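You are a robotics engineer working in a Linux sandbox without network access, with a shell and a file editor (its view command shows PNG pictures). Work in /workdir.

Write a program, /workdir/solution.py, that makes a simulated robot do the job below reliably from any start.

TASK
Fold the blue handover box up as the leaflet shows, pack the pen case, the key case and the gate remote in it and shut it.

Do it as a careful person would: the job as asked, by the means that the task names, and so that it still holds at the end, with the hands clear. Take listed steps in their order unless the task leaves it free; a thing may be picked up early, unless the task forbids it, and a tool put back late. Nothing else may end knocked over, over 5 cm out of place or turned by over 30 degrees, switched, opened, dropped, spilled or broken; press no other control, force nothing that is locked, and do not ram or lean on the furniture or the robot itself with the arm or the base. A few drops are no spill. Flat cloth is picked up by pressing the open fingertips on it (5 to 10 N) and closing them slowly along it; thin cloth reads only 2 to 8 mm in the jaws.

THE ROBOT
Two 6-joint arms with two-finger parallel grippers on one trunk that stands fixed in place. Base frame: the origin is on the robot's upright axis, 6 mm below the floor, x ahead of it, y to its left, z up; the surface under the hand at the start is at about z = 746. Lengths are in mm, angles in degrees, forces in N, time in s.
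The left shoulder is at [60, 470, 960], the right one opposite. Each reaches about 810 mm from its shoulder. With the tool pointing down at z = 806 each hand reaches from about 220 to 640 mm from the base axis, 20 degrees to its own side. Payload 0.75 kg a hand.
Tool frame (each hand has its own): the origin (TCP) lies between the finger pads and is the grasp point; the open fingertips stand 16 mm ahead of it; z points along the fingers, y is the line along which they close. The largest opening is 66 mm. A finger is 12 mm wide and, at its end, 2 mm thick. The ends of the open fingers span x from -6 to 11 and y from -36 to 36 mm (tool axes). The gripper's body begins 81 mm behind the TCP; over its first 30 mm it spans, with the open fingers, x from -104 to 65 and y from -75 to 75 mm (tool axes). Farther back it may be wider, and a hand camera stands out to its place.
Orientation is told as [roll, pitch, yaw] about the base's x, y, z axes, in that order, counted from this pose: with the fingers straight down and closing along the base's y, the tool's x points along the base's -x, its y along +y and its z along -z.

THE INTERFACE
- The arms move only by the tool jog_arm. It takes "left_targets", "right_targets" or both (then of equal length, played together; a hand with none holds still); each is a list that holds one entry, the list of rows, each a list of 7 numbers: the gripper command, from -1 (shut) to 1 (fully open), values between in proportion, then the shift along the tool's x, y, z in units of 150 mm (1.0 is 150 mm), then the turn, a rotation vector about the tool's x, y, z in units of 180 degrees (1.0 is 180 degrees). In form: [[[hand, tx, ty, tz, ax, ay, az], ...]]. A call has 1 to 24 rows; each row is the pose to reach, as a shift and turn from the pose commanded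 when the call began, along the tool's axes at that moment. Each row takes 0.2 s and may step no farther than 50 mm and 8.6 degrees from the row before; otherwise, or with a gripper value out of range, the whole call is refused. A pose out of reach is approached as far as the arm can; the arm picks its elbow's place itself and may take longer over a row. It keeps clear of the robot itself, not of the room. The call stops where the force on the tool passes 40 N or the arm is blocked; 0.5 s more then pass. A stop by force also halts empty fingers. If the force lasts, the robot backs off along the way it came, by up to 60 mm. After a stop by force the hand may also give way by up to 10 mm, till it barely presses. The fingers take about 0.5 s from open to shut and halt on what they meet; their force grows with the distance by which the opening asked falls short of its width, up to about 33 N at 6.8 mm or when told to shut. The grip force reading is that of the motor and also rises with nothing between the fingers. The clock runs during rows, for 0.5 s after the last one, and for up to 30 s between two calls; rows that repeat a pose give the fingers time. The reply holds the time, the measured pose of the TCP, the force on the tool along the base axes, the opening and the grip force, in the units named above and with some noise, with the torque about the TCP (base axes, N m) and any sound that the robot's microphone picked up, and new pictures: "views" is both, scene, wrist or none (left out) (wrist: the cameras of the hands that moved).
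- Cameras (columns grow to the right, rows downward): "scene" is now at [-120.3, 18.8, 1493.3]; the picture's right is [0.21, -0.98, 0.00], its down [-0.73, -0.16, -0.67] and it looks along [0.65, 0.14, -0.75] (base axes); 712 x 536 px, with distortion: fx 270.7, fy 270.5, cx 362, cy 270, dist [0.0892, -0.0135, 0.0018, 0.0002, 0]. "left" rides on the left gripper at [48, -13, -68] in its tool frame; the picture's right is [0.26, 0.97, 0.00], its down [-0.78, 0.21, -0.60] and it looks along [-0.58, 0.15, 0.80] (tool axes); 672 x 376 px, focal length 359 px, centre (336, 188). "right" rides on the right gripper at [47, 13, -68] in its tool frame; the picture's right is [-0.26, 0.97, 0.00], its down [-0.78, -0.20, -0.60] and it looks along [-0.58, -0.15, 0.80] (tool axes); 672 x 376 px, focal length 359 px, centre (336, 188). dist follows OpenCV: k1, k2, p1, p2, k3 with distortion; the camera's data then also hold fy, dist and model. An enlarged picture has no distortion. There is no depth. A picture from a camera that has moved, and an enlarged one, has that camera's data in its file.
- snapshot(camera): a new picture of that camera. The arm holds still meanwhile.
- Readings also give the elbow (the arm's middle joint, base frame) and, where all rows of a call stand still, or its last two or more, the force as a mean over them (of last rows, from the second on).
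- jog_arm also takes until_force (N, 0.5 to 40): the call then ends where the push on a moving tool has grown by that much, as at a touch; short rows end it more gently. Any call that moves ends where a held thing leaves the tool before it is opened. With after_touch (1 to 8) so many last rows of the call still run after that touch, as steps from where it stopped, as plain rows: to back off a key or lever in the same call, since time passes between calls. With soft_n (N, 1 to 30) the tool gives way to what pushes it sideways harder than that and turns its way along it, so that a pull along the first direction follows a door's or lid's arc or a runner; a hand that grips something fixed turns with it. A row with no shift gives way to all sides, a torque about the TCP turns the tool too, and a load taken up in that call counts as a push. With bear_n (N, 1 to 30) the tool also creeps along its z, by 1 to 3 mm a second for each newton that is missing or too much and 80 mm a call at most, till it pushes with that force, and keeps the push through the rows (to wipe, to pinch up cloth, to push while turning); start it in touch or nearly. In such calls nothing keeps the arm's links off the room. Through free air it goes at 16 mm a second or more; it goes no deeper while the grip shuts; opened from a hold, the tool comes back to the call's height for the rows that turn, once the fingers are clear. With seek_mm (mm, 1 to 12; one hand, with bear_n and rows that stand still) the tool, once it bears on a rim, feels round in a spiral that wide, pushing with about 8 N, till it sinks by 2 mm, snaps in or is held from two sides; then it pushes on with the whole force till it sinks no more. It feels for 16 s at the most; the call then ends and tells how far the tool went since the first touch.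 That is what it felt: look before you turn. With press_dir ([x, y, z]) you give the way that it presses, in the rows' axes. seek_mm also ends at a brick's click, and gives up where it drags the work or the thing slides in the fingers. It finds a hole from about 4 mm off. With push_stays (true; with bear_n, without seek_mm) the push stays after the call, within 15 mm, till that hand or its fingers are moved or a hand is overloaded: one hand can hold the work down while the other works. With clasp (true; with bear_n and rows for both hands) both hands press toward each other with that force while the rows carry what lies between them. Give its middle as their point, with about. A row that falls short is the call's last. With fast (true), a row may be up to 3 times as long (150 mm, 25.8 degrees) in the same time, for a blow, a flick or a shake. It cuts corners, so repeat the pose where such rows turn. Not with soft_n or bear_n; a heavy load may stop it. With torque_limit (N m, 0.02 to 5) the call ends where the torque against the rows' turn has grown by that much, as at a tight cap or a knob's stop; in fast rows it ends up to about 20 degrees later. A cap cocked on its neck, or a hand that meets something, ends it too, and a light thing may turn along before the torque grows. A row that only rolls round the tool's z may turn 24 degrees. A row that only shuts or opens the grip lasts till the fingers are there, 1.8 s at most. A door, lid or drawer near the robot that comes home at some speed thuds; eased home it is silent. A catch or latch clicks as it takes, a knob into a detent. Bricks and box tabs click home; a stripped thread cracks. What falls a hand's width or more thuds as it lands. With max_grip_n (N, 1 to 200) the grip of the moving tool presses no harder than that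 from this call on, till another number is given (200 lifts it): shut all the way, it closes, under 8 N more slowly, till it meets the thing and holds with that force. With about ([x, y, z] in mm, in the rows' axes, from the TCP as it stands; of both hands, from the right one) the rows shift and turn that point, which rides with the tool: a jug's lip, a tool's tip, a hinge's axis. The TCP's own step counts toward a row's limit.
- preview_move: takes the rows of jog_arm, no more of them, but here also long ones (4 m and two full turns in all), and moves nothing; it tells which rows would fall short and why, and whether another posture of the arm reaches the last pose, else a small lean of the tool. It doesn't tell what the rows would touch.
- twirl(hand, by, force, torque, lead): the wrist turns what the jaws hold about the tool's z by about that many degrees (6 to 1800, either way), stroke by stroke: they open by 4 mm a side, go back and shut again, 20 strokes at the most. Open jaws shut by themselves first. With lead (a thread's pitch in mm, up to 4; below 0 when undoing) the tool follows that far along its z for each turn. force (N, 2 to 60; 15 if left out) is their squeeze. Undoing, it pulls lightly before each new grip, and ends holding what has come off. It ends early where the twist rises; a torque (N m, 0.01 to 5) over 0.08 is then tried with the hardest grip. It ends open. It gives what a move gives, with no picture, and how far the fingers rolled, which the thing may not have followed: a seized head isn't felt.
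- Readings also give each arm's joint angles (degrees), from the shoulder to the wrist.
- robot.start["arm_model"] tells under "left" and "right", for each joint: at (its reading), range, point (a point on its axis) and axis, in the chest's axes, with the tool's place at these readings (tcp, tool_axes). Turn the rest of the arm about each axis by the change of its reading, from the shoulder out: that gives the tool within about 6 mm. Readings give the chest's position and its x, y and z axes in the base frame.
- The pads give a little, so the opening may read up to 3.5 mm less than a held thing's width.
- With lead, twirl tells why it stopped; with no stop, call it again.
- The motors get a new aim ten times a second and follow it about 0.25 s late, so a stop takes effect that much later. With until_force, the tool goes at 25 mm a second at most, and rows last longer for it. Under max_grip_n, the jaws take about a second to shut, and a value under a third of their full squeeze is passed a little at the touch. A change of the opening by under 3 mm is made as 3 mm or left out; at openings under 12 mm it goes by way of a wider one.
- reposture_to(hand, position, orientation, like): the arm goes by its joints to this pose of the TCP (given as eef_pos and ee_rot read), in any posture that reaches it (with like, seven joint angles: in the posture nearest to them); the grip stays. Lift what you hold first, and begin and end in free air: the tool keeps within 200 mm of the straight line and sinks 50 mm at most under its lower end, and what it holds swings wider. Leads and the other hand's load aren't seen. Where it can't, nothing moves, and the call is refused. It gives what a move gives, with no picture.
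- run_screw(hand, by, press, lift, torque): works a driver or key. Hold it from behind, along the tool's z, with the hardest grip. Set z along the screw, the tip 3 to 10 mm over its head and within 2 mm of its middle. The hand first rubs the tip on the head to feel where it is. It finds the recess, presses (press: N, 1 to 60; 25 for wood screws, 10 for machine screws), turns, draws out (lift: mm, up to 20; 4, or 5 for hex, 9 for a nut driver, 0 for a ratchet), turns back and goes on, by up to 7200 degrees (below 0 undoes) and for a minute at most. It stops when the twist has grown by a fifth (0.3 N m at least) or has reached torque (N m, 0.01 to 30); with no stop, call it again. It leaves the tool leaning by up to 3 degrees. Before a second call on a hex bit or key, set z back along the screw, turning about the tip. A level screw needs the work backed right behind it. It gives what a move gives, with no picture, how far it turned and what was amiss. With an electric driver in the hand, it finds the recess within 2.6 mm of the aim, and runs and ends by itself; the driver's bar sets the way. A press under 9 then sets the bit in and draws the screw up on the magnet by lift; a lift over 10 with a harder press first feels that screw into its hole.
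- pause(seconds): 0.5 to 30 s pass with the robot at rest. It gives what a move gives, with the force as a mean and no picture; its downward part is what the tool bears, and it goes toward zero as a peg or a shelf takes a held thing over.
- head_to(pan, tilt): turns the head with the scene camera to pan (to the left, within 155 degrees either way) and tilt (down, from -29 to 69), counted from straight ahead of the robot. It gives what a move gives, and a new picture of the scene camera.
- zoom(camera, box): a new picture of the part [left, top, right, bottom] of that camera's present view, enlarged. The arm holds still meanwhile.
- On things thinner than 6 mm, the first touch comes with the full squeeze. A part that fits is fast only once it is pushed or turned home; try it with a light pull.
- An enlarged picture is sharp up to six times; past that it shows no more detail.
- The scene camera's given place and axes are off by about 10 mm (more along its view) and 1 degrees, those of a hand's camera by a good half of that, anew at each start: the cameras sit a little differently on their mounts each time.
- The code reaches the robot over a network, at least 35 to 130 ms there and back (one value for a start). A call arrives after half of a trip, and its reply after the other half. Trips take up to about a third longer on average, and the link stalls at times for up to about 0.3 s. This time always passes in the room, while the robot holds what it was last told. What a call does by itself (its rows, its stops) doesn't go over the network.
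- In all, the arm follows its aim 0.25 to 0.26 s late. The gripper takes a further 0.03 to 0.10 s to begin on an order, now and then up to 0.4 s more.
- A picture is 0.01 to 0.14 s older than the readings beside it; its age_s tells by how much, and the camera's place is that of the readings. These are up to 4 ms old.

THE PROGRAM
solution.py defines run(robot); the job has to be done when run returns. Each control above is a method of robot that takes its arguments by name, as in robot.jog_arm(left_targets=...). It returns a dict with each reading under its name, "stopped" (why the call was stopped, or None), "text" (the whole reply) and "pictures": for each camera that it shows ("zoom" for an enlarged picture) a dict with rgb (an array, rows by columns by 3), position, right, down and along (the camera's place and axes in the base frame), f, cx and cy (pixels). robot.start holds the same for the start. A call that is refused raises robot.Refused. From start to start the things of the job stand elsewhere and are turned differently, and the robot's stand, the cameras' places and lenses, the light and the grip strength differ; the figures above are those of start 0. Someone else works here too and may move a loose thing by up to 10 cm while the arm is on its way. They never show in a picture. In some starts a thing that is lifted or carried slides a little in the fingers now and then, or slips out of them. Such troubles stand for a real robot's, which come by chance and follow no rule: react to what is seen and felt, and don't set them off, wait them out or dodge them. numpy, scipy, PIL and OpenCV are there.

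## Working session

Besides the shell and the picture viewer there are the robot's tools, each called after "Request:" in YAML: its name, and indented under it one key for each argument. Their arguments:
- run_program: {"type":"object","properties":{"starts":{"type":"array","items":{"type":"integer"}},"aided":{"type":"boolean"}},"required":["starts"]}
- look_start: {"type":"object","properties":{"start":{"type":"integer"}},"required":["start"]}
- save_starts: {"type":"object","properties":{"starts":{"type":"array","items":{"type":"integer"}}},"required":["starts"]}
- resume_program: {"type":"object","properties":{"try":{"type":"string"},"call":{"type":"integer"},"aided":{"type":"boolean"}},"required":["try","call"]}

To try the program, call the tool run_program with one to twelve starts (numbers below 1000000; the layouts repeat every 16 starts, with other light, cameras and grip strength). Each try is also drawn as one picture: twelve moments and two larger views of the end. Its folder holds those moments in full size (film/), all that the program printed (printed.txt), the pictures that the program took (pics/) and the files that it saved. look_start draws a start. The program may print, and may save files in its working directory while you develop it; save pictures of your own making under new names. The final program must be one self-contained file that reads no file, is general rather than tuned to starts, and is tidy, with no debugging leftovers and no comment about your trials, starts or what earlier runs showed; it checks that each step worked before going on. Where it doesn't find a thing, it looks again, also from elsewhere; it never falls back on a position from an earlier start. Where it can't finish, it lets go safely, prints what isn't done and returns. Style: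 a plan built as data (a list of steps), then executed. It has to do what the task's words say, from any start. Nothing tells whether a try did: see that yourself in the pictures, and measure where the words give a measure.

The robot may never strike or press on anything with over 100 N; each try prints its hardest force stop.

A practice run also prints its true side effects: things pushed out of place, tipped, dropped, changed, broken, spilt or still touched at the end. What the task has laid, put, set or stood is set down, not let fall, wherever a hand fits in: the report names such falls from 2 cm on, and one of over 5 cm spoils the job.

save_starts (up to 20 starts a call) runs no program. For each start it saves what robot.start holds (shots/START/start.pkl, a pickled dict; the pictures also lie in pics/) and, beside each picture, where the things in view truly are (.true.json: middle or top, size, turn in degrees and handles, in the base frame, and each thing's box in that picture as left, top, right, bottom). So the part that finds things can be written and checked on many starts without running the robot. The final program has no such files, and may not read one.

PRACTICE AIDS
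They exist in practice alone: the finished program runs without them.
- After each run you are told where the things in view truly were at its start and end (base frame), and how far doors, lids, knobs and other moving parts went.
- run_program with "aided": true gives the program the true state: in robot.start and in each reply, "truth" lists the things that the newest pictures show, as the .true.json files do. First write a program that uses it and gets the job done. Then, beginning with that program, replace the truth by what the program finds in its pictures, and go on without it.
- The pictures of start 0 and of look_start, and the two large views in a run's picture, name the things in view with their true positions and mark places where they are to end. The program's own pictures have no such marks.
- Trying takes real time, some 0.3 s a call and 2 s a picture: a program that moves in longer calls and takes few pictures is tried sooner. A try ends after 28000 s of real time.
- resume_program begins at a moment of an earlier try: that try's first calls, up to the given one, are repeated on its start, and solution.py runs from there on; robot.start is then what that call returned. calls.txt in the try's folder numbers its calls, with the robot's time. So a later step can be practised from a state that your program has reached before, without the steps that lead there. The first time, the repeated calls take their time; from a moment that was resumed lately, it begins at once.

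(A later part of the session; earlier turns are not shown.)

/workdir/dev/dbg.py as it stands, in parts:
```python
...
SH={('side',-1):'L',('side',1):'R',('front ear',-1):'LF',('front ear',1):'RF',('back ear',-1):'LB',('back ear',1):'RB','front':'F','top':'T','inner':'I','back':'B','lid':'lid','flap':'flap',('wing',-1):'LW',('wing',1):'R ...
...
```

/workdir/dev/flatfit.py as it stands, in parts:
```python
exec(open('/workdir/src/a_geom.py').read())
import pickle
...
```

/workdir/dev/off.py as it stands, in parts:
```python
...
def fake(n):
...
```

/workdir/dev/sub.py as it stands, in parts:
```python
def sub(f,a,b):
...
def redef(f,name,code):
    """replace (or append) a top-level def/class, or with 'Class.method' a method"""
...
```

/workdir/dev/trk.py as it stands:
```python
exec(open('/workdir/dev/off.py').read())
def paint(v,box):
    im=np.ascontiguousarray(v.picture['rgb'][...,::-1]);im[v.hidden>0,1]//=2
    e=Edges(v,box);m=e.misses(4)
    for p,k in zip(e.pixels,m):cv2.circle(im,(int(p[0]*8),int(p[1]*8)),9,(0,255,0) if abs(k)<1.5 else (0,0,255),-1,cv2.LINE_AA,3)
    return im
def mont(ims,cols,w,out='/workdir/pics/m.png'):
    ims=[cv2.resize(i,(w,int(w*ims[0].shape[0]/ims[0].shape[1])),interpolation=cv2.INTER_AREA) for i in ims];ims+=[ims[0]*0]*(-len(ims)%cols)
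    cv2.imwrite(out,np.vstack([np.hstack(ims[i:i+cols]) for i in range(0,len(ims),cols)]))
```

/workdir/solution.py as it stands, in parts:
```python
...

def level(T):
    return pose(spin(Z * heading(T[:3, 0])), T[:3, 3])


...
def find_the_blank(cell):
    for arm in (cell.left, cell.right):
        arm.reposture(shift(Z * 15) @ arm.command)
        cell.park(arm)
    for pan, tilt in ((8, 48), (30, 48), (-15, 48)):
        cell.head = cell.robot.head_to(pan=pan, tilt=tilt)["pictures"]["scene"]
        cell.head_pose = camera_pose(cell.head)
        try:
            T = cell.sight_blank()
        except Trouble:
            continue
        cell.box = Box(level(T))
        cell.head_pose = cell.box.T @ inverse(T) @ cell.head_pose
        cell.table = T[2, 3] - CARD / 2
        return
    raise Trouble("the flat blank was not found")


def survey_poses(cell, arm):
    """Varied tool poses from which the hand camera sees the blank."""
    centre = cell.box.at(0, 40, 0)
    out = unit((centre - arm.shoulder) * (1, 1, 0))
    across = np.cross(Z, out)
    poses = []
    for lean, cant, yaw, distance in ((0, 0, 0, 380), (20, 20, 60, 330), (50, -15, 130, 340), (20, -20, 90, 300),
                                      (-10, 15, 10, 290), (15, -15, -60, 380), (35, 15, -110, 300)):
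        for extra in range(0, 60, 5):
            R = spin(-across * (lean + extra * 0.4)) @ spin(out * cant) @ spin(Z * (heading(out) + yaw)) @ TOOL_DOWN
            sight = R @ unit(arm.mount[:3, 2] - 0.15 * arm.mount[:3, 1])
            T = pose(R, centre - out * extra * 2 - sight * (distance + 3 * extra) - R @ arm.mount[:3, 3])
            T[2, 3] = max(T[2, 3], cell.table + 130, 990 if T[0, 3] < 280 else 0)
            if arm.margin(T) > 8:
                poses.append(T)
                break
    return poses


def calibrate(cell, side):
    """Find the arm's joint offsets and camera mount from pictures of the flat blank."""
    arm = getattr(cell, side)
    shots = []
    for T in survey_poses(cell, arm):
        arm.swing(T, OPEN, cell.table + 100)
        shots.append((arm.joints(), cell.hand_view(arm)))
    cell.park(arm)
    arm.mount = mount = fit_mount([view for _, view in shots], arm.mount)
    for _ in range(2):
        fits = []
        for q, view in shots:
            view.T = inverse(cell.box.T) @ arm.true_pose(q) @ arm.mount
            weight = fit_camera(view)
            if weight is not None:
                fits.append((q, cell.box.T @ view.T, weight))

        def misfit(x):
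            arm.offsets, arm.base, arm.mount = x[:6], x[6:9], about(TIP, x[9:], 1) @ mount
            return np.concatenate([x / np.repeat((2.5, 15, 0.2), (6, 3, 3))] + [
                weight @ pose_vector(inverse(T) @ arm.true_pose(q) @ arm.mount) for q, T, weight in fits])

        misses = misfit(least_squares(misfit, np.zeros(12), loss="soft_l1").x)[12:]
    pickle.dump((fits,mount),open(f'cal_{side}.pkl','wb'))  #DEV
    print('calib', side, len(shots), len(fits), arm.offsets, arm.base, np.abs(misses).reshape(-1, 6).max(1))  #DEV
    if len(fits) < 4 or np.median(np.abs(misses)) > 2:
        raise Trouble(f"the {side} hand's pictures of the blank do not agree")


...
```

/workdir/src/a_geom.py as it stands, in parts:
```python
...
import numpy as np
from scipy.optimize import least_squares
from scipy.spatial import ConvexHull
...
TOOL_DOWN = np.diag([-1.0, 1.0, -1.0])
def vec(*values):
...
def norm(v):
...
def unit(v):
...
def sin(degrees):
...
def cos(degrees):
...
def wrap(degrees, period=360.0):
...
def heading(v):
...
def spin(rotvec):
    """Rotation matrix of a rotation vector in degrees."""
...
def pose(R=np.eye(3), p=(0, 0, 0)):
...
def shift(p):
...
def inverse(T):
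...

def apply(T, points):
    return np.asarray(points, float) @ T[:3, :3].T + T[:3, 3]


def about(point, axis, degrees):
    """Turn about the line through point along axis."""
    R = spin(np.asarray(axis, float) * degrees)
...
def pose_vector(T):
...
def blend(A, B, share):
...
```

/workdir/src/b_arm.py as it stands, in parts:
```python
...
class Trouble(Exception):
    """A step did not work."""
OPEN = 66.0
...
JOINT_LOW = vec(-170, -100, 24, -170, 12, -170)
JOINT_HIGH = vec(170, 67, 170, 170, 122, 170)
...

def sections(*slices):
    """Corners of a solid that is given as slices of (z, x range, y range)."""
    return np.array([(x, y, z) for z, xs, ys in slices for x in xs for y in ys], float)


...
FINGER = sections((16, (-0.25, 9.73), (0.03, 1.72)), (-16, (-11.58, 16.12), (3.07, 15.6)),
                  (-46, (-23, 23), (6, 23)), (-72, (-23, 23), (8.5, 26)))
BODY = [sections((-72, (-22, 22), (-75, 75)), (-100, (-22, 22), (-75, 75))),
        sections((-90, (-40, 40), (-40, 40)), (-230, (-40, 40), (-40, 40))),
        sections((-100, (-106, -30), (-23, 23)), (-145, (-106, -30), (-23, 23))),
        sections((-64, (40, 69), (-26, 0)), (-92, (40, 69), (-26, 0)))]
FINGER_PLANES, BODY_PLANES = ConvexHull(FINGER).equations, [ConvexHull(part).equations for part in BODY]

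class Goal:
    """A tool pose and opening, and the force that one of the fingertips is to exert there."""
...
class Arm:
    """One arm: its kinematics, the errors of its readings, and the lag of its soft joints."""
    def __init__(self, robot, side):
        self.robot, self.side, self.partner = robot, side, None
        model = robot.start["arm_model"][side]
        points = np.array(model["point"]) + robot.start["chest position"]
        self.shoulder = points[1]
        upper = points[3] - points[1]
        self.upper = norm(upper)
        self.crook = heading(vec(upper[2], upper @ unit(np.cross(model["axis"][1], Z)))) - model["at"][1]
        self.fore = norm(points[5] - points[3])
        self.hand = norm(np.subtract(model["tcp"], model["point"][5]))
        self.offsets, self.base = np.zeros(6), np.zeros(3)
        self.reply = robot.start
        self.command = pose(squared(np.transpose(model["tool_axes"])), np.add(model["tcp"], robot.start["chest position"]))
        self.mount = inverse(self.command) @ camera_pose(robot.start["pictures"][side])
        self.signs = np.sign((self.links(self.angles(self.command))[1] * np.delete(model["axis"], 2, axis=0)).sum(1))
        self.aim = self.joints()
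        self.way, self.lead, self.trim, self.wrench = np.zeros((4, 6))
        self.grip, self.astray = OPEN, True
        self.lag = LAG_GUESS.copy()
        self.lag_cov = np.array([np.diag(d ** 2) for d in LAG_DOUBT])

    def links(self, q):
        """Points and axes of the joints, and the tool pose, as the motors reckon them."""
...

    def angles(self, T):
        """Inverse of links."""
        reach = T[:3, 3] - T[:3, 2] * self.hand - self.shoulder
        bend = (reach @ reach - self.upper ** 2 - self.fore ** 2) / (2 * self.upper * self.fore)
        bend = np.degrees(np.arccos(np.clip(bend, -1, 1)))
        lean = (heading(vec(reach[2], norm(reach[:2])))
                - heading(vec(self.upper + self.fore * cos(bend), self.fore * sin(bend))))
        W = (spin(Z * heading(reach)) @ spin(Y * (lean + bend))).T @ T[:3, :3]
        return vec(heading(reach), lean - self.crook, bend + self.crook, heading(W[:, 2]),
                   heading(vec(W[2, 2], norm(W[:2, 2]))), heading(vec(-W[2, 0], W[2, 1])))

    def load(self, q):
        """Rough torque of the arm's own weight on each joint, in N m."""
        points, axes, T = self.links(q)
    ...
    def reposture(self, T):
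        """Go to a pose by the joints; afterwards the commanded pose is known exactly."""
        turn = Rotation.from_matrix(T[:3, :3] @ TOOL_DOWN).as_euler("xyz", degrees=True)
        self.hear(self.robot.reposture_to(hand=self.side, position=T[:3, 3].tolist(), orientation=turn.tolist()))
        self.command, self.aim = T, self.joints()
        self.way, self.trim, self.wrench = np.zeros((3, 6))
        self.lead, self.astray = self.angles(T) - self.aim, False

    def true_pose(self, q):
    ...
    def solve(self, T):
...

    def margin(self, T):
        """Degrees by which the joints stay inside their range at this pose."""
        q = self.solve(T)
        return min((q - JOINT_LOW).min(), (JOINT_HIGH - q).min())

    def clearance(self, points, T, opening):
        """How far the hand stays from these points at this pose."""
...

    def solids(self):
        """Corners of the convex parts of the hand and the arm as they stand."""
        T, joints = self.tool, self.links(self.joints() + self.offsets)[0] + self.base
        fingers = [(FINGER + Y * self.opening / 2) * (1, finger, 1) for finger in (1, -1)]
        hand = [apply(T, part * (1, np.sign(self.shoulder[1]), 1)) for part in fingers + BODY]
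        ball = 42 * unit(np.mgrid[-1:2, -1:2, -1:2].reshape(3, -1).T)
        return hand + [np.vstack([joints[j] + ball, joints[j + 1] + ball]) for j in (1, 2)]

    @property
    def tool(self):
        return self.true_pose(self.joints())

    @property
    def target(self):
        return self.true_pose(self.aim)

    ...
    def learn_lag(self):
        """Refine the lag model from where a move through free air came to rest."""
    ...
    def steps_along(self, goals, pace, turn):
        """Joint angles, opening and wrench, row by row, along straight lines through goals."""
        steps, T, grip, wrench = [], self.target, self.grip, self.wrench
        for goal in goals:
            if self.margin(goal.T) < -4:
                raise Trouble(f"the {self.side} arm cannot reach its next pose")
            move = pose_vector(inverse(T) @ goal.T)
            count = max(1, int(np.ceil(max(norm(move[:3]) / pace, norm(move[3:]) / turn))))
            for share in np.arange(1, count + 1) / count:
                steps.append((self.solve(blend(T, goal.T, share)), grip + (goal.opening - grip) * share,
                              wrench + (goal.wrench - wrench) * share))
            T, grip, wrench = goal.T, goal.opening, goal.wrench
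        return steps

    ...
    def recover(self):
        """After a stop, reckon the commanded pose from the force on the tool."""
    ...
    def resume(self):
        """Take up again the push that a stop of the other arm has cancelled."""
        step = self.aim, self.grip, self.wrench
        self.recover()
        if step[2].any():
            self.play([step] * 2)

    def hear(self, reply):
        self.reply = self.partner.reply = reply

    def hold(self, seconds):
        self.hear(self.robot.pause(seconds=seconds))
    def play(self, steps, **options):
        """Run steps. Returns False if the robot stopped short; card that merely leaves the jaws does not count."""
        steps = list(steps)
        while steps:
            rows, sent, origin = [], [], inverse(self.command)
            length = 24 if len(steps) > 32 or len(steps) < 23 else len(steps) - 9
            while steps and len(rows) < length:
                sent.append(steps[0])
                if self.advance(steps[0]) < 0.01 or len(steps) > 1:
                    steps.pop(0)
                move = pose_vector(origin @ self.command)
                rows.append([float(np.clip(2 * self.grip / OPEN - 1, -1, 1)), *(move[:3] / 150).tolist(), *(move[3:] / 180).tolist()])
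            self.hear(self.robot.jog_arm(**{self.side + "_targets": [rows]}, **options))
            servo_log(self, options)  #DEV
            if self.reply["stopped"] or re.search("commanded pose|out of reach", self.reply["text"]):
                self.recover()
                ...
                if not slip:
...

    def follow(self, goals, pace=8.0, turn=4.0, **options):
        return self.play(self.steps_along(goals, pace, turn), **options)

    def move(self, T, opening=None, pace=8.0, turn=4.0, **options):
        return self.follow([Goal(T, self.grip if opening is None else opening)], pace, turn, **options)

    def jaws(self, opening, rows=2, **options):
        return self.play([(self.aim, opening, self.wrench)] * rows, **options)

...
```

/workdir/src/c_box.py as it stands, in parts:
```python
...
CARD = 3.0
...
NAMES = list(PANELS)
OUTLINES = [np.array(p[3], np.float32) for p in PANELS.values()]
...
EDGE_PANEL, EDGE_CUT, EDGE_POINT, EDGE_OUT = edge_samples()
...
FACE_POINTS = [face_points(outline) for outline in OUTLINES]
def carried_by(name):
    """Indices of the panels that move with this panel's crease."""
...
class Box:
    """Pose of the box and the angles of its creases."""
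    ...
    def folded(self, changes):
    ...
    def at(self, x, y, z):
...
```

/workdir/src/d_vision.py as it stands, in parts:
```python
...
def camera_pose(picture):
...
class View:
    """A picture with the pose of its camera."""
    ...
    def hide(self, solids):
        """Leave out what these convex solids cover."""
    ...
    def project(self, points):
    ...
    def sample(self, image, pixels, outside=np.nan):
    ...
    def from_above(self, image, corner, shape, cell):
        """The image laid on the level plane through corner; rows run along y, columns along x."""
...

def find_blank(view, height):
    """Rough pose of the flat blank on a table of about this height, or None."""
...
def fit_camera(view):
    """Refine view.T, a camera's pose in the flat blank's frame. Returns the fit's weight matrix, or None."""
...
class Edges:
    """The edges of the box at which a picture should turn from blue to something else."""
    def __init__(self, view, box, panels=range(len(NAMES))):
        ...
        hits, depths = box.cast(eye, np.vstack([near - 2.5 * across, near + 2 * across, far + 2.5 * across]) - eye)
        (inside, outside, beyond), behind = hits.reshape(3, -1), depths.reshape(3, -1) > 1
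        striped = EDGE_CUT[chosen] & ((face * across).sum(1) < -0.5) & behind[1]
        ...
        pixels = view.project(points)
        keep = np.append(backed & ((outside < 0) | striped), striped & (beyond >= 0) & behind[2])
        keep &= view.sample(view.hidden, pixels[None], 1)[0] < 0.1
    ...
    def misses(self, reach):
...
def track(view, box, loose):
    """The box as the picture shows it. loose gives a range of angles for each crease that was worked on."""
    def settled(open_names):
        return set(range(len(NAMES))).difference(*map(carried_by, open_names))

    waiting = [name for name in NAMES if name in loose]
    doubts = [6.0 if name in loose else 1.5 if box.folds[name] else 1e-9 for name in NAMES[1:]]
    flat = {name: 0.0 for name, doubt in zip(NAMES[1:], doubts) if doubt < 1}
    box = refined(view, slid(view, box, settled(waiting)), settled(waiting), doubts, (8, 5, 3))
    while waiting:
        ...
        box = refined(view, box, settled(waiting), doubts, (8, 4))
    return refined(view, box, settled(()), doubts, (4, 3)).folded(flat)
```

```bash
cd /workdir && cp -r src src_ctx7 && bash dev/ed.sh <<'E'
# ---- geometry helpers
redef('b_arm.py','sections','')
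redef('a_geom.py','sections','''def sections(*slices):
    """Corners of a convex solid that is given as slices of (z, x range, y range)."""
    return np.array([(x, y, z) for z, xs, ys in slices for x in xs for y in ys], float)
''')
redef('a_geom.py','block','''def block(xs, ys, zs):
    return sections(*[(z, xs, ys) for z in zs])
''')
redef('a_geom.py','rounded','''def rounded(corners, radius):
    """Points on the solid grown by radius."""
    return (np.asarray(corners)[:, None] + radius * unit(block(*[(-1, 0, 1)] * 3))).reshape(-1, 3)
''')
redef('a_geom.py','planes_of','''def planes_of(corners):
    return np.unique(ConvexHull(corners).equations.round(4), axis=0)
''')
redef('a_geom.py','outside','''def outside(planes, points):
    """About how far each point lies outside the convex solid with these faces."""
    return np.tensordot(planes, np.insert(points, 3, 1, axis=-1), (1, -1)).max(0)
''')
redef('a_geom.py','apply','''def apply(T, points):
    """Points moved by a pose, or by each of a stack of poses."""
    if T.ndim > 2:
        return points @ T[..., :3, :3].swapaxes(-1, -2) + T[..., None, :3, 3]
    return np.asarray(points, float) @ T[:3, :3].T + T[:3, 3]
''')
redef('a_geom.py','level','''def level(T):
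    return pose(spin(Z * heading(T[:3, 0])), T[:3, 3])
''')
sub('a_geom.py','from scipy.optimize','from scipy.ndimage import grey_erosion\nfrom scipy.optimize')
# ---- arm
sub('b_arm.py','ConvexHull(FINGER).equations, [ConvexHull(part).equations for part in BODY]','planes_of(FINGER), [planes_of(part) for part in BODY]')
redef('b_arm.py','Arm.angles','''
    def angles(self, T):
        """Inverse of links, for a pose or a stack of poses."""
        reach = T[..., :3, 3] - T[..., :3, 2] * self.hand - self.shoulder
        waist, out, up = np.arctan2(reach[..., 1], reach[..., 0]), np.hypot(reach[..., 0], reach[..., 1]), reach[..., 2]
        bend = np.arccos(np.clip((out ** 2 + up ** 2 - self.upper ** 2 - self.fore ** 2) / (2 * self.upper * self.fore), -1, 1))
        lean = np.arctan2(out, up) - np.arctan2(self.fore * np.sin(bend), self.upper + self.fore * np.cos(bend))
        xy = (T[..., 0, :3] + 1j * T[..., 1, :3]) * np.exp(-1j * waist)[..., None]
        zx = (T[..., 2, :3] + 1j * xy.real) * np.exp(-1j * (lean + bend))[..., None]
        x, y, z = zx.imag, xy.imag, zx.real
        wrist = np.arctan2(y[..., 2], x[..., 2]), np.arccos(np.clip(z[..., 2], -1, 1)), np.arctan2(z[..., 1], -z[..., 0])
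        return np.degrees(np.stack([waist, lean, bend, *wrist], axis=-1)) + self.crook * vec(0, -1, 1, 0, 0, 0)
''')
redef('b_arm.py','Arm.margin','''
    def margin(self, T):
        """Degrees by which the joints stay inside their range at this pose, or at each of a stack of poses."""
        q = self.solve(T)
        return np.minimum(q - JOINT_LOW, JOINT_HIGH - q).min(-1)
''')
redef('b_arm.py','Arm.clearance','''
    def clearance(self, points, T, opening=None):
        """How far the hand stays from these points at this pose; without an opening, the fingers do not count."""
        local = apply(inverse(T), points) * (1, np.sign(self.shoulder[1]), 1)
        gaps = [outside(planes, local) for planes in BODY_PLANES]
        if opening is not None:
            gaps.append(outside(FINGER_PLANES, np.column_stack([local[:, 0], np.abs(local[:, 1]) - opening / 2, local[:, 2]])))
        return np.min(gaps, initial=99.0)

    def hand_parts(self, T, opening):
        """Corners of the convex parts of the hand at this pose, the two fingers first."""
        fingers = [(FINGER + Y * opening / 2) * (1, finger, 1) for finger in (1, -1)]
        return [apply(T, part * (1, np.sign(self.shoulder[1]), 1)) for part in fingers + BODY]
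''')
redef('b_arm.py','Arm.solids','''
    def solids(self):
        """Corners of the convex parts of the hand and the arm as they stand."""
        joints = self.links(self.joints() + self.offsets)[0] + self.base
        return self.hand_parts(self.tool, self.opening) + [rounded(joints[1:3], 42), rounded(joints[2:4], 42)]
''')
sub('b_arm.py','''        self.hear(self.robot.reposture_to(hand=self.side, position=T[:3, 3].tolist(), orientation=turn.tolist()))''',
'''        like = np.insert(self.signs * self.angles(T), 2, 0)
        self.hear(self.robot.reposture_to(hand=self.side, position=T[:3, 3].tolist(), orientation=turn.tolist(), like=like.tolist()))''')
sub('b_arm.py','''        self.reply = self.partner.reply = reply
''','''        self.reply = self.partner.reply = reply
        self.clicks += str(reply.get("heard")).count("click")
''')
sub('b_arm.py','self.grip, self.astray = OPEN, True','self.grip, self.astray, self.clicks = OPEN, True, 0')
sub('b_arm.py','''        """Run steps. Returns False if the robot stopped short; card that merely leaves the jaws does not count."""''',
'''        """Run steps. A stop is trouble, unless something has merely left the jaws."""''')
sub('b_arm.py','''                self.recover()
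                self.partner.resume()
                slip = re.search(r"row (\\d+).*left the tool", self.reply["text"])
                if not slip:
                    return False
                steps = sent[min(int(slip[1]), len(sent)) - 1:] + steps
        return True
''','''                slip = re.search(r"row (\\d+).*left the tool", self.reply["text"])
                self.recover()
                if not slip:
                    self.partner.recover()
                    raise Trouble(f"the {self.side} arm was stopped")
                self.partner.resume()
                steps = sent[min(int(slip[1]), len(sent)) - 1:] + steps
''')
sub('b_arm.py','return self.play(self.steps_along','self.play(self.steps_along')
sub('b_arm.py','return self.follow([Goal(T,','self.follow([Goal(T,')
sub('b_arm.py','return self.play([(self.aim, opening','self.play([(self.aim, opening')
sub('b_arm.py','''            if self.margin(goal.T) < -4:
                raise''','''            if self.margin(goal.T) < min(-5, self.margin(T) - 1):
                raise''')
redef('b_arm.py','Arm.swing','''
    def raised(self, T, height):
        """The pose lifted till the whole hand is at this height or more, and drawn in where the arm is too short for that."""
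        T = shift(Z * max(0.0, height - np.vstack(self.hand_parts(T, OPEN))[:, 2].min())) @ T
        while self.solve(T)[2] < JOINT_LOW[2]:
            T = shift(-3 * unit((T[:3, 3] - T[:3, 2] * self.hand - self.shoulder) * (1, 1, 0))) @ T
        return self.true_pose(np.minimum(self.solve(T), JOINT_HIGH + 4))

    def route(self, goal, height, count):
        """Poses from above where the hand is to above goal, with the joints turning evenly."""
        ends = [self.solve(self.raised(T, height)) for T in (self.target, goal)]
        return [self.raised(self.true_pose(q), height) for q in np.linspace(*ends, count + 1)]

    def swing(self, goal, opening, height):
        """Go to goal through free air, with the whole hand at this height or more on the way."""
        if self.margin(goal) < -5:
            raise Trouble(f"the {self.side} arm cannot reach its next pose")
        self.trim, self.wrench = np.zeros((2, 6))
        if self.astray or np.abs(self.aim - self.joints()).max() > 40:
            self.move(self.raised(self.target, height + 10), pace=15)
            self.reposture(self.links(self.aim)[2])
        fine = self.route(goal, height, 20)
        moves = [pose_vector(inverse(a) @ b) for a, b in zip(fine, fine[1:])]
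        count = 1 + int(20 * max(max(norm(m[:3]) / 36, norm(m[3:]) / 6.5) for m in moves))
        steps = self.steps_along([Goal(fine[0], self.grip)], 25, 6)
        steps += [(self.solve(T), grip, self.wrench)
                  for T, grip in zip(self.route(goal, height, count), np.linspace(self.grip, opening, count + 1))][1:]
        count = 2 + int(norm(pose_vector(inverse(goal) @ fine[-1]) * (1, 1, 1, 5, 5, 5)) / 16)
        steps += [(self.solve(blend(fine[-1], goal, sin(90 * share))), opening, self.wrench) for share in np.arange(1, count + 1) / count]
        self.play(steps + steps[-1:])
        self.learn_lag()

    def unload(self):
        """Take the push off the fingertips where they are, so that nothing jerks when they leave."""
        here = self.tool
        self.follow([Goal(here, self.grip, Z * self.wrench[2] * share) for share in (0.8, 0.8, 0.3, 0.3, 0, 0)])

    def withdraw(self, distance, opening=None):
        """Draw the hand back along its fingers."""
        self.move(self.raised(self.target @ shift(-Z * distance), 0), opening, pace=12)
''')
# ---- box
redef('c_box.py','Box.raised_points','''
    def solids(self):
        """Corners of each panel in the box's frame."""
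        frames = Box(np.eye(4), self.folds).frames().values()
        return [apply(T, np.pad(outline, ((0, 0), (0, 1)))) for T, outline in zip(frames, OUTLINES)]

    def points(self, without=()):
        """Points all over the card, but for the panels with these indices."""
        return np.vstack([apply(T, FACE_POINTS[index]) for index, T in enumerate(self.frames().values()) if index not in without])

    def raised_points(self, without=()):
        """Points all over the card that stands up from the table."""
        points = self.points(without)
        return points[points[:, 2] > self.T[2, 3] + 2.5]
''')
# ---- vision
redef('d_vision.py','View.colours','''
    def colours(self, white):
        """Hue (degrees from red), saturation and brightness, with the light's colour taken out."""
        hue, saturation, brightness = cv2.split(cv2.cvtColor(cv2.GaussianBlur(self.rgb, (0, 0), 0.8) / white, cv2.COLOR_RGB2HSV))
        return wrap(hue), saturation, brightness
''')
redef('d_vision.py','find_blank','''def outline_fit(view, votes, solids, centre, span, cell, yaws, ring):
    """Slide and turn the outline of convex solids over a picture's votes, laid on the level plane through centre.

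    Returns how well the votes inside it and in a ring round it agree, from -1 to 1, and the pose."""
    sight = (view.T[:3, 3] - centre) / (view.T[2, 3] - centre[2])
    corners = np.vstack(solids)
    half, count = 2 + int(((np.hypot(*corners.T[:2]) + corners[:, 2] * norm(sight[:2])).max() + ring) / cell), int(span / cell)
    votes = (votes * (1 - view.hidden)).astype(np.float32)
    chart = view.from_above(votes, centre - cell * (half + count) * (X + Y), (2 * (half + count) + 1,) * 2, cell)
    chart, fits = cv2.GaussianBlur(chart, (0, 0), 0.7), []
    for yaw in yaws:
        shape = np.zeros((2 * half + 1,) * 2, np.float32)
        for solid in solids:
            shadow = (solid @ spin(Z * yaw).T - sight * solid[:, 2:])[:, :2]
            cv2.fillConvexPoly(shape, cv2.convexHull(np.round((shadow / cell + half) * 8).astype(np.int32)), 1, shift=3)
        pattern = 2 * shape - cv2.dilate(shape, cv2.getStructuringElement(cv2.MORPH_ELLIPSE, (1 + 2 * round(ring / cell),) * 2))
        _, score, _, place = cv2.minMaxLoc(cv2.matchTemplate(chart, pattern, cv2.TM_CCORR) / np.abs(pattern).sum())
        fits.append((score, pose(spin(Z * yaw), centre + cell * vec(place[0] - count, place[1] - count, 0))))
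    return max(fits, key=lambda fit: fit[0])


def find_box(view, box, span):
    """Rough pose of a box folded like this one, within span of where this one is, or None."""
    votes = np.where(view.card > 0.5, 1.0, -1.0 * (view.light > 75))
    score, T = outline_fit(view, votes, box.solids(), box.T[:3, 3], span, 5.0, range(0, 360, 3), 15)
    return T if score > 0.5 else None
''')
sub('d_vision.py','''    doubts = [6.0 if name in loose else 1.5 if box.folds[name] else 1e-9 for name in NAMES[1:]]
    flat = {name: 0.0 for name, doubt in zip(NAMES[1:], doubts) if doubt < 1}
''','''    firm = {name: angle for name, angle in box.folds.items() if angle in (0, 90) and name not in loose}
    doubts = [1e-9 if name in firm else 6.0 if name in loose else 1.5 for name in NAMES[1:]]
''')
sub('d_vision.py','.folded(flat)','.folded(firm)')
sub('d_vision.py','''"""The box as the picture shows it. loose gives a range of angles for each crease that was worked on."""''',
'''"""The box as the picture shows it.

    loose gives a range of angles for each crease that was worked on; untouched and locked creases stay as they are."""''')
sub('d_vision.py','(inside, outside, beyond), behind','(inside, beside, beyond), behind')
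sub('d_vision.py','((outside < 0) | striped)','((beside < 0) | striped)')
redef('d_vision.py','Edges.agree','''
    def agree(self, least):
        """Whether most of the edges, and this many samples of them, are where they should be."""
        return (np.abs(self.misses(3)) < 1.8).sum() >= max(least, 0.5 * len(self.points))
''')
E
cat > src/e_cell.py <<'E'


# ---------------------------------------------------------------- the work place

TABLE_GUESS = 742.0
MAT = block((-210, 210), (-210, 210), (0,))
TABLE_ROUND_MAT = block((-218, 400), (-480, 480), (-50, 50))
TRAY_FLOOR = 5.0
TRAY_RIM = [block(xs, ys, (TRAY_FLOOR, 10)) for s in (-1, 1) for xs, ys in (((84 * s, 90 * s), (-105, 105)), ((-90, 90), (99 * s, 105 * s)))]
# What the hands and the box keep clear of. The robot's own plate is given from between its shoulders.
LOADED_TRAY = block((-90, 90), (-105, 105), (-50, 24))
LEAFLET_STAND = sections((-50, (-25, 300), (-275, 275)), (275, (95, 300), (-275, 275)))
ROBOT_PLATE = block((-400, 128), (-700, 700), (-185, -95))


class Cell:
    """The robot, and what it knows of the things on the table."""

    def __init__(self, robot):
        self.robot = robot
        self.arms = self.left, self.right = Arm(robot, "left"), Arm(robot, "right")
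        self.left.partner, self.right.partner = self.right, self.left
        self.head = robot.start["pictures"]["scene"]
        self.head_pose = camera_pose(self.head)
        self.table = TABLE_GUESS
        self.box = Box(shift((425, 100, TABLE_GUESS)))
        self.white = self.table_top = self.tray = self.hold = None
        self.obstacles = {}

    def head_view(self, picture):
        view = View(picture, self.head_pose)
        view.hide(self.left.solids() + self.right.solids())
        return view

    def overview(self):
        return self.head_view(self.robot.snapshot(camera="scene")["pictures"]["scene"])

    def close_up(self, points):
        """Enlarged picture from the head that holds all these points."""
        pixels = View(self.head, self.head_pose).project(points)
        size = self.head["rgb"].shape[1::-1]
        corners = np.clip([pixels.min(0) - 7, pixels.max(0) + 8], 0, size)
        return self.head_view(self.robot.zoom(camera="scene", box=[int(v) for v in corners.ravel()])["pictures"]["zoom"])

    def hand_view(self, arm):
        return View(self.robot.snapshot(camera=arm.side)["pictures"][arm.side], arm.tool @ arm.mount)

    def free_arms(self):
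        return [arm for arm in self.arms if not self.hold or arm is not self.hold.arm]

    def room(self, points):
        """How far these points, or each set in a stack of them, stay from the things round the box."""
        return np.min([np.full(points.shape[:-2], 99.0)] + [outside(planes, points).min(-1) for planes in self.obstacles.values()], axis=0)

    def go(self, arm, goal, opening, least=30):
        """Swing an arm to goal, as low as the box and the things round it allow, but this far above the table."""
        card = self.box.raised_points()[::3]

        def gap(height):
            return min(min(arm.clearance(card, T, OPEN) - 12, self.room(np.vstack(arm.hand_parts(T, OPEN))))
                       for T in arm.route(goal, height, 16))

        arm.swing(goal, opening, max(self.table + np.arange(least, 300, 25), key=lambda height: min(8, gap(height)) - height / 50))

    def park(self, *arms):
        """Take arms up and to their own sides, out of the head's view."""
        for arm in arms:
            rest = pose(TOOL_DOWN, arm.shoulder + vec(250, np.sign(arm.shoulder[1]) * 60, 110))
            if norm((rest - arm.target)[:3, 3]) > 60:
                self.go(arm, rest, OPEN, 70)

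    def sight_blank(self):
        """Pose of the flat blank as the head sees it."""
        T = find_box(self.overview(), self.box, 600)
        if T is None:
            raise Trouble("the flat blank is not in view")
        view = self.close_up(apply(T, EDGE_POINT))
        view.T = inverse(T) @ self.head_pose
        if fit_camera(view) is None:
            raise Trouble("the blank's outline does not fit")
        return self.head_pose @ inverse(view.T)

    def box_view(self, loose):
        spread = self.box.folded({name: angles[0] for name, angles in loose.items()})
        return self.close_up(apply(self.box.T, np.vstack(self.box.solids() + spread.solids())))

    def look(self, loose=None):
        """Bring the model of the box up to date: as things are, then with the hands away, then searching all round."""
        loose = loose or {}
        for attempt in range(3):
            if attempt:
                self.park(*self.free_arms())
            if attempt == 2:
                found = find_box(self.overview(), self.box, 300)
                self.box.T = self.box.T if found is None else found
            view = self.box_view(loose)
            box = track(view, self.box, loose)
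            seen = Edges(view, box).agree(110) and all(Edges(view, box, carried_by(name)).agree(12) for name in loose)
            looked(self, view, box, loose, seen)  #DEV
            if seen:
                self.box = box
                return
        raise Trouble("the box does not look as it should")

    def angle(self, name, low, high):
        """Look, and tell the angle of a crease that may be anywhere in this range."""
        self.look({name: (low, high)})
        return self.box.folds[name]

    def check_box(self):
        """Make sure that the box still lies where it did."""
        view = self.box_view({})
        box = track(view, self.box, {})
        edges, moved = Edges(view, box), norm(pose_vector(inverse(self.box.T) @ box.T))
        looked(self, view, box, None, edges.agree(0) and moved < 3)  #DEV
        if len(edges.points) > 110 and (moved > 3 or not edges.agree(0)):
            raise Trouble("the box was moved")


def find_the_blank(cell):
    """Find the flat blank, and take the table's height and the head's tilt from it."""
    cell.park(*cell.arms)
    for pan, tilt in ((8, 48), (30, 48), (-15, 48)):
        cell.head = cell.robot.head_to(pan=pan, tilt=tilt)["pictures"]["scene"]
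        cell.head_pose = camera_pose(cell.head)
        try:
            T = cell.sight_blank()
        except Trouble:
            continue
        cell.box = Box(level(T))
        cell.head_pose = cell.box.T @ inverse(T) @ cell.head_pose
        cell.table = T[2, 3] - CARD / 2
        return
    raise Trouble("the flat blank was not found")


def map_the_table(cell):
    """Find the mat under the box, the foot of the leaflet's stand behind it, and the tray."""
    cell.park(*cell.free_arms())
    centre = cell.box.at(0, 0, -CARD / 2)
    view = cell.close_up(block((210, 800), (-480, 620), (cell.table,)))
    around = view.from_above(view.rgb, centre - (150, 500, 0), (200, 70), 5).reshape(-1, 3)
    cell.white = np.median(around[(np.ptp(around, axis=1) < 0.33 * around.max(1)) & (around.max(1) > 80)], axis=0)
    hue, saturation, brightness = view.colours(cell.white)
    brown = (hue > 21) & (hue < 50) & (saturation > 0.25)
    pale = ~brown & (view.card < 0.3) & (brightness > 0.65)
    mat_score, mat = outline_fit(view, 1.0 * brown - pale, [MAT], centre, 220, 5.0, range(-50, 40, 2), 20)
    tray_score, tray = outline_fit(view, 2.0 * brown - 1, TRAY_RIM, mat[:3, 3], 560, 3.0, range(0, 180, 3), 6)
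    print('map', round(mat_score, 2), mat[:2, 3], round(heading(mat[:, 0])), round(tray_score, 2), tray[:2, 3], round(heading(tray[:, 0])))  #DEV
    if mat_score < 0.2 or tray_score < 0.3:
        raise Trouble("the mat or the tray was not found")
    grid = np.insert(np.mgrid[60:232:4, -192:193:4].T, 2, 0, axis=2)
    covered = np.maximum(view.sample(pale.astype(np.float32), view.project(apply(mat, grid)), 0), grid[..., 0] > 210)
    beyond = grid[cv2.morphologyEx(covered, cv2.MORPH_OPEN, np.ones((3, 3))) > 0.5]
    foot, turn = max(((beyond @ spin(Z * turn)[:, 0]).min(), turn) for turn in range(-15, 16))
    print('stand', foot, turn)  #DEV
    chest = shift(np.mean([arm.shoulder + arm.base for arm in cell.arms], axis=0))
    cell.tray, cell.table_top = tray, planes_of(apply(mat, TABLE_ROUND_MAT))
    cell.obstacles = {"tray": planes_of(apply(tray, LOADED_TRAY)), "plate": planes_of(apply(chest, ROBOT_PLATE)),
                      "stand": planes_of(apply(mat @ pose(spin(Z * turn)) @ shift(X * foot), LEAFLET_STAND))}
E
python3 - <<'E'
s=open('/workdir/src_ctx7/e_cell.py').read()
s=s[s.index('def survey_poses'):]
s=s.replace("arm.swing(T, OPEN, cell.table + 100)","cell.go(arm, T, OPEN, 90)").replace("if arm.margin(T) > 8:","if arm.margin(T) > 8 and cell.room(np.vstack(arm.hand_parts(T, OPEN))) > 40:")
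s=s.replace("""    cell.park(arm)
    arm.mount""","""    cell.park(arm)
    cell.check_box()
    arm.mount""").replace("""    shots = []
""","""    shots = []
    cell.look()
""").replace("    pickle.dump((fits,mount),open(f'cal_{side}.pkl','wb'))  #DEV\n","")
open('/workdir/src/e_cell.py','a').write('\n\n'+s)
E
cat >> dev/dbg.py <<'E'
def paint(v,box):
    im=np.ascontiguousarray(v.picture['rgb'][...,::-1])
    e=Edges(v,box);m=e.misses(4)
    for p,k in zip(e.pixels[::2],m[::2]):cv2.circle(im,(int(p[0]*8),int(p[1]*8)),6,(0,255,0) if abs(k)<1.8 else (0,0,255),-1,cv2.LINE_AA,3)
    return im
def looked(cell,view,box,loose,seen):
    import os;os.makedirs('my',exist_ok=True);r=cell.robot;e=Edges(view,box);g=np.abs(e.misses(3))<1.8
    name=f"my/{r.n:04d}";pickle.dump((view.picture,view.T,view.hidden>0,cell.box.T,cell.box.folds,loose,dict(r.folds)),open(name+'.pkl','wb'));cv2.imwrite(name+'.png',paint(view,box))
    if loose is None and seen:return
    print(f'[{r.n} {r.clock:.0f}s] look','' if seen else 'FAILED',f'{g.sum()}/{len(g)}',box.T[:2,3].round(),round(heading(box.T[:,0])),' '.join(f"{SH[k]}={box.folds[k]:.1f}"+(f"({r.folds[k]:.1f})" if k in r.seen else '') for k in SH if k in (loose or ()) or k in r.seen and abs(r.folds[k]-box.folds[k])>5 or abs(box.folds[k]-cell.box.folds[k])>3))
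E
sed -i '/^def paint/,/^    return im/d' dev/trk.py
cat > dev/sim.py <<'E'
# offline cell from runs/082 scene data
exec(open('/workdir/dev/trk.py').read())
def scene(n):
    d=pickle.load(open(sorted(glob.glob(f'/workdir/runs/*_start{n}/scene.pkl'))[-1],'rb'));c=Cell(fake(n));c.head_pose=d['T'];c.box=Box(d['box']);c.table=d['table'];c.d=d
    b=d['things']['blue handover box'];c.W=d['box']@inverse(pose(spin(Z*b['yaw']),b['centre']))
    for a in c.arms:a.base=d['box'][:3,3]-b['centre']
    c.park=lambda *a:0;c.close_up=lambda p:View(d['w'],d['T']);return c
E
python3 - <<'E'
exec(open('/workdir/dev/sim.py').read())
ims=[]
for n in range(12):
    c=scene(n);t=time.time();map_the_table(c);v=c.close_up(0)
    T=find_box(View(c.d['o'],c.d['T']),Box(shift((425,100,742))),600);print('   ',round(time.time()-t,1),pose_vector(inverse(T)@c.box.T))
    corner=vec(150,-560,c.table);im=v.from_above(v.rgb,corner,(460,250),3).astype(np.uint8)[...,::-1].copy()
    r,k=np.indices((460,250));P=corner+3*(k[...,None]*X+r[...,None]*Y)
    for pl in [*c.obstacles.values(),c.table_top]:im[np.abs(outside(pl,P))<1.8]=(0,0,255)
    ims.append(np.ascontiguousarray(im.transpose(1,0,2)[::-1,::-1]))
mont(ims,3,460)
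E
```

```text
map 0.34 [528.6 186.2] 2 0.59 [ 465.6 -173.8] 96
stand 187.1611553238639 6
    0.4 [-11.   -5.   12.6   0.    0.   -0.6]
map 0.3 [582.3 193.8] -36 0.56 [324.3 -82.2] 48
stand 212.0 0
    0.4 [ 2.6  0.  -3.5  0.   0.  -1. ]
map 0.34 [425.7 197.2] 0 0.64 [ 341.7 -159.8] 84
stand 208.0 0
    0.4 [-4.8 -1.8  7.2  0.   0.   0.8]
map 0.34 [426.2 159.1] 0 0.65 [ 375.2 -200.9] 90
stand 205.78398008138132 -1
    0.4 [ 5.1 -3.6 -8.8  0.   0.  -1.5]
map 0.34 [477.7 101.4] -2 0.59 [ 381.7 -261.6] 93
stand 204.0 0
    0.4 [-7.1 -4.  12.1  0.   0.   1.2]
map 0.33 [419.4 254.9] -2 0.58 [341.4 -96.1] 93
stand 205.1701519611681 -2
    0.4 [ 10.1   3.3 -14.3   0.    0.   -1.3]
map 0.22 [498.1 260.1] 0 0.6 [405.1 -96.9] 93
stand 166.2136850030219 5
    0.4 [-3.3 -4.1  5.4  0.   0.  -1. ]
map 0.36 [480.6  48.2] -2 0.61 [ 396.6 -314.8] 93
stand 196.6660023117032 4
    0.4 [-4.4 -1.8 12.3  0.   0.   0.6]
map 0.25 [503.3 254. ] 8 0.53 [ 536.3 -169. ] 99
stand 175.94356386477457 2
    0.4 [ 1.8  0.6  5.7  0.   0.  -1.3]
map 0.35 [450.8 159.6] 2 0.62 [ 387.8 -194.4] 84
stand 196.1079505217502 -4
    0.4 [  6.8   3.  -10.9   0.    0.   -0.9]
map 0.36 [506.  215.3] 16 0.53 [ 530.  -135.7] 108
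stand 187.96868182338622 -3
    0.4 [  7.9  -1.3 -10.7   0.    0.   -0.9]
map 0.23 [497.1 126. ] 8 0.55 [ 476.1 -246. ] 102
stand 164.52361862172947 -8
    0.4 [ 7.2  0.3 -6.5  0.   0.   0.1]
```

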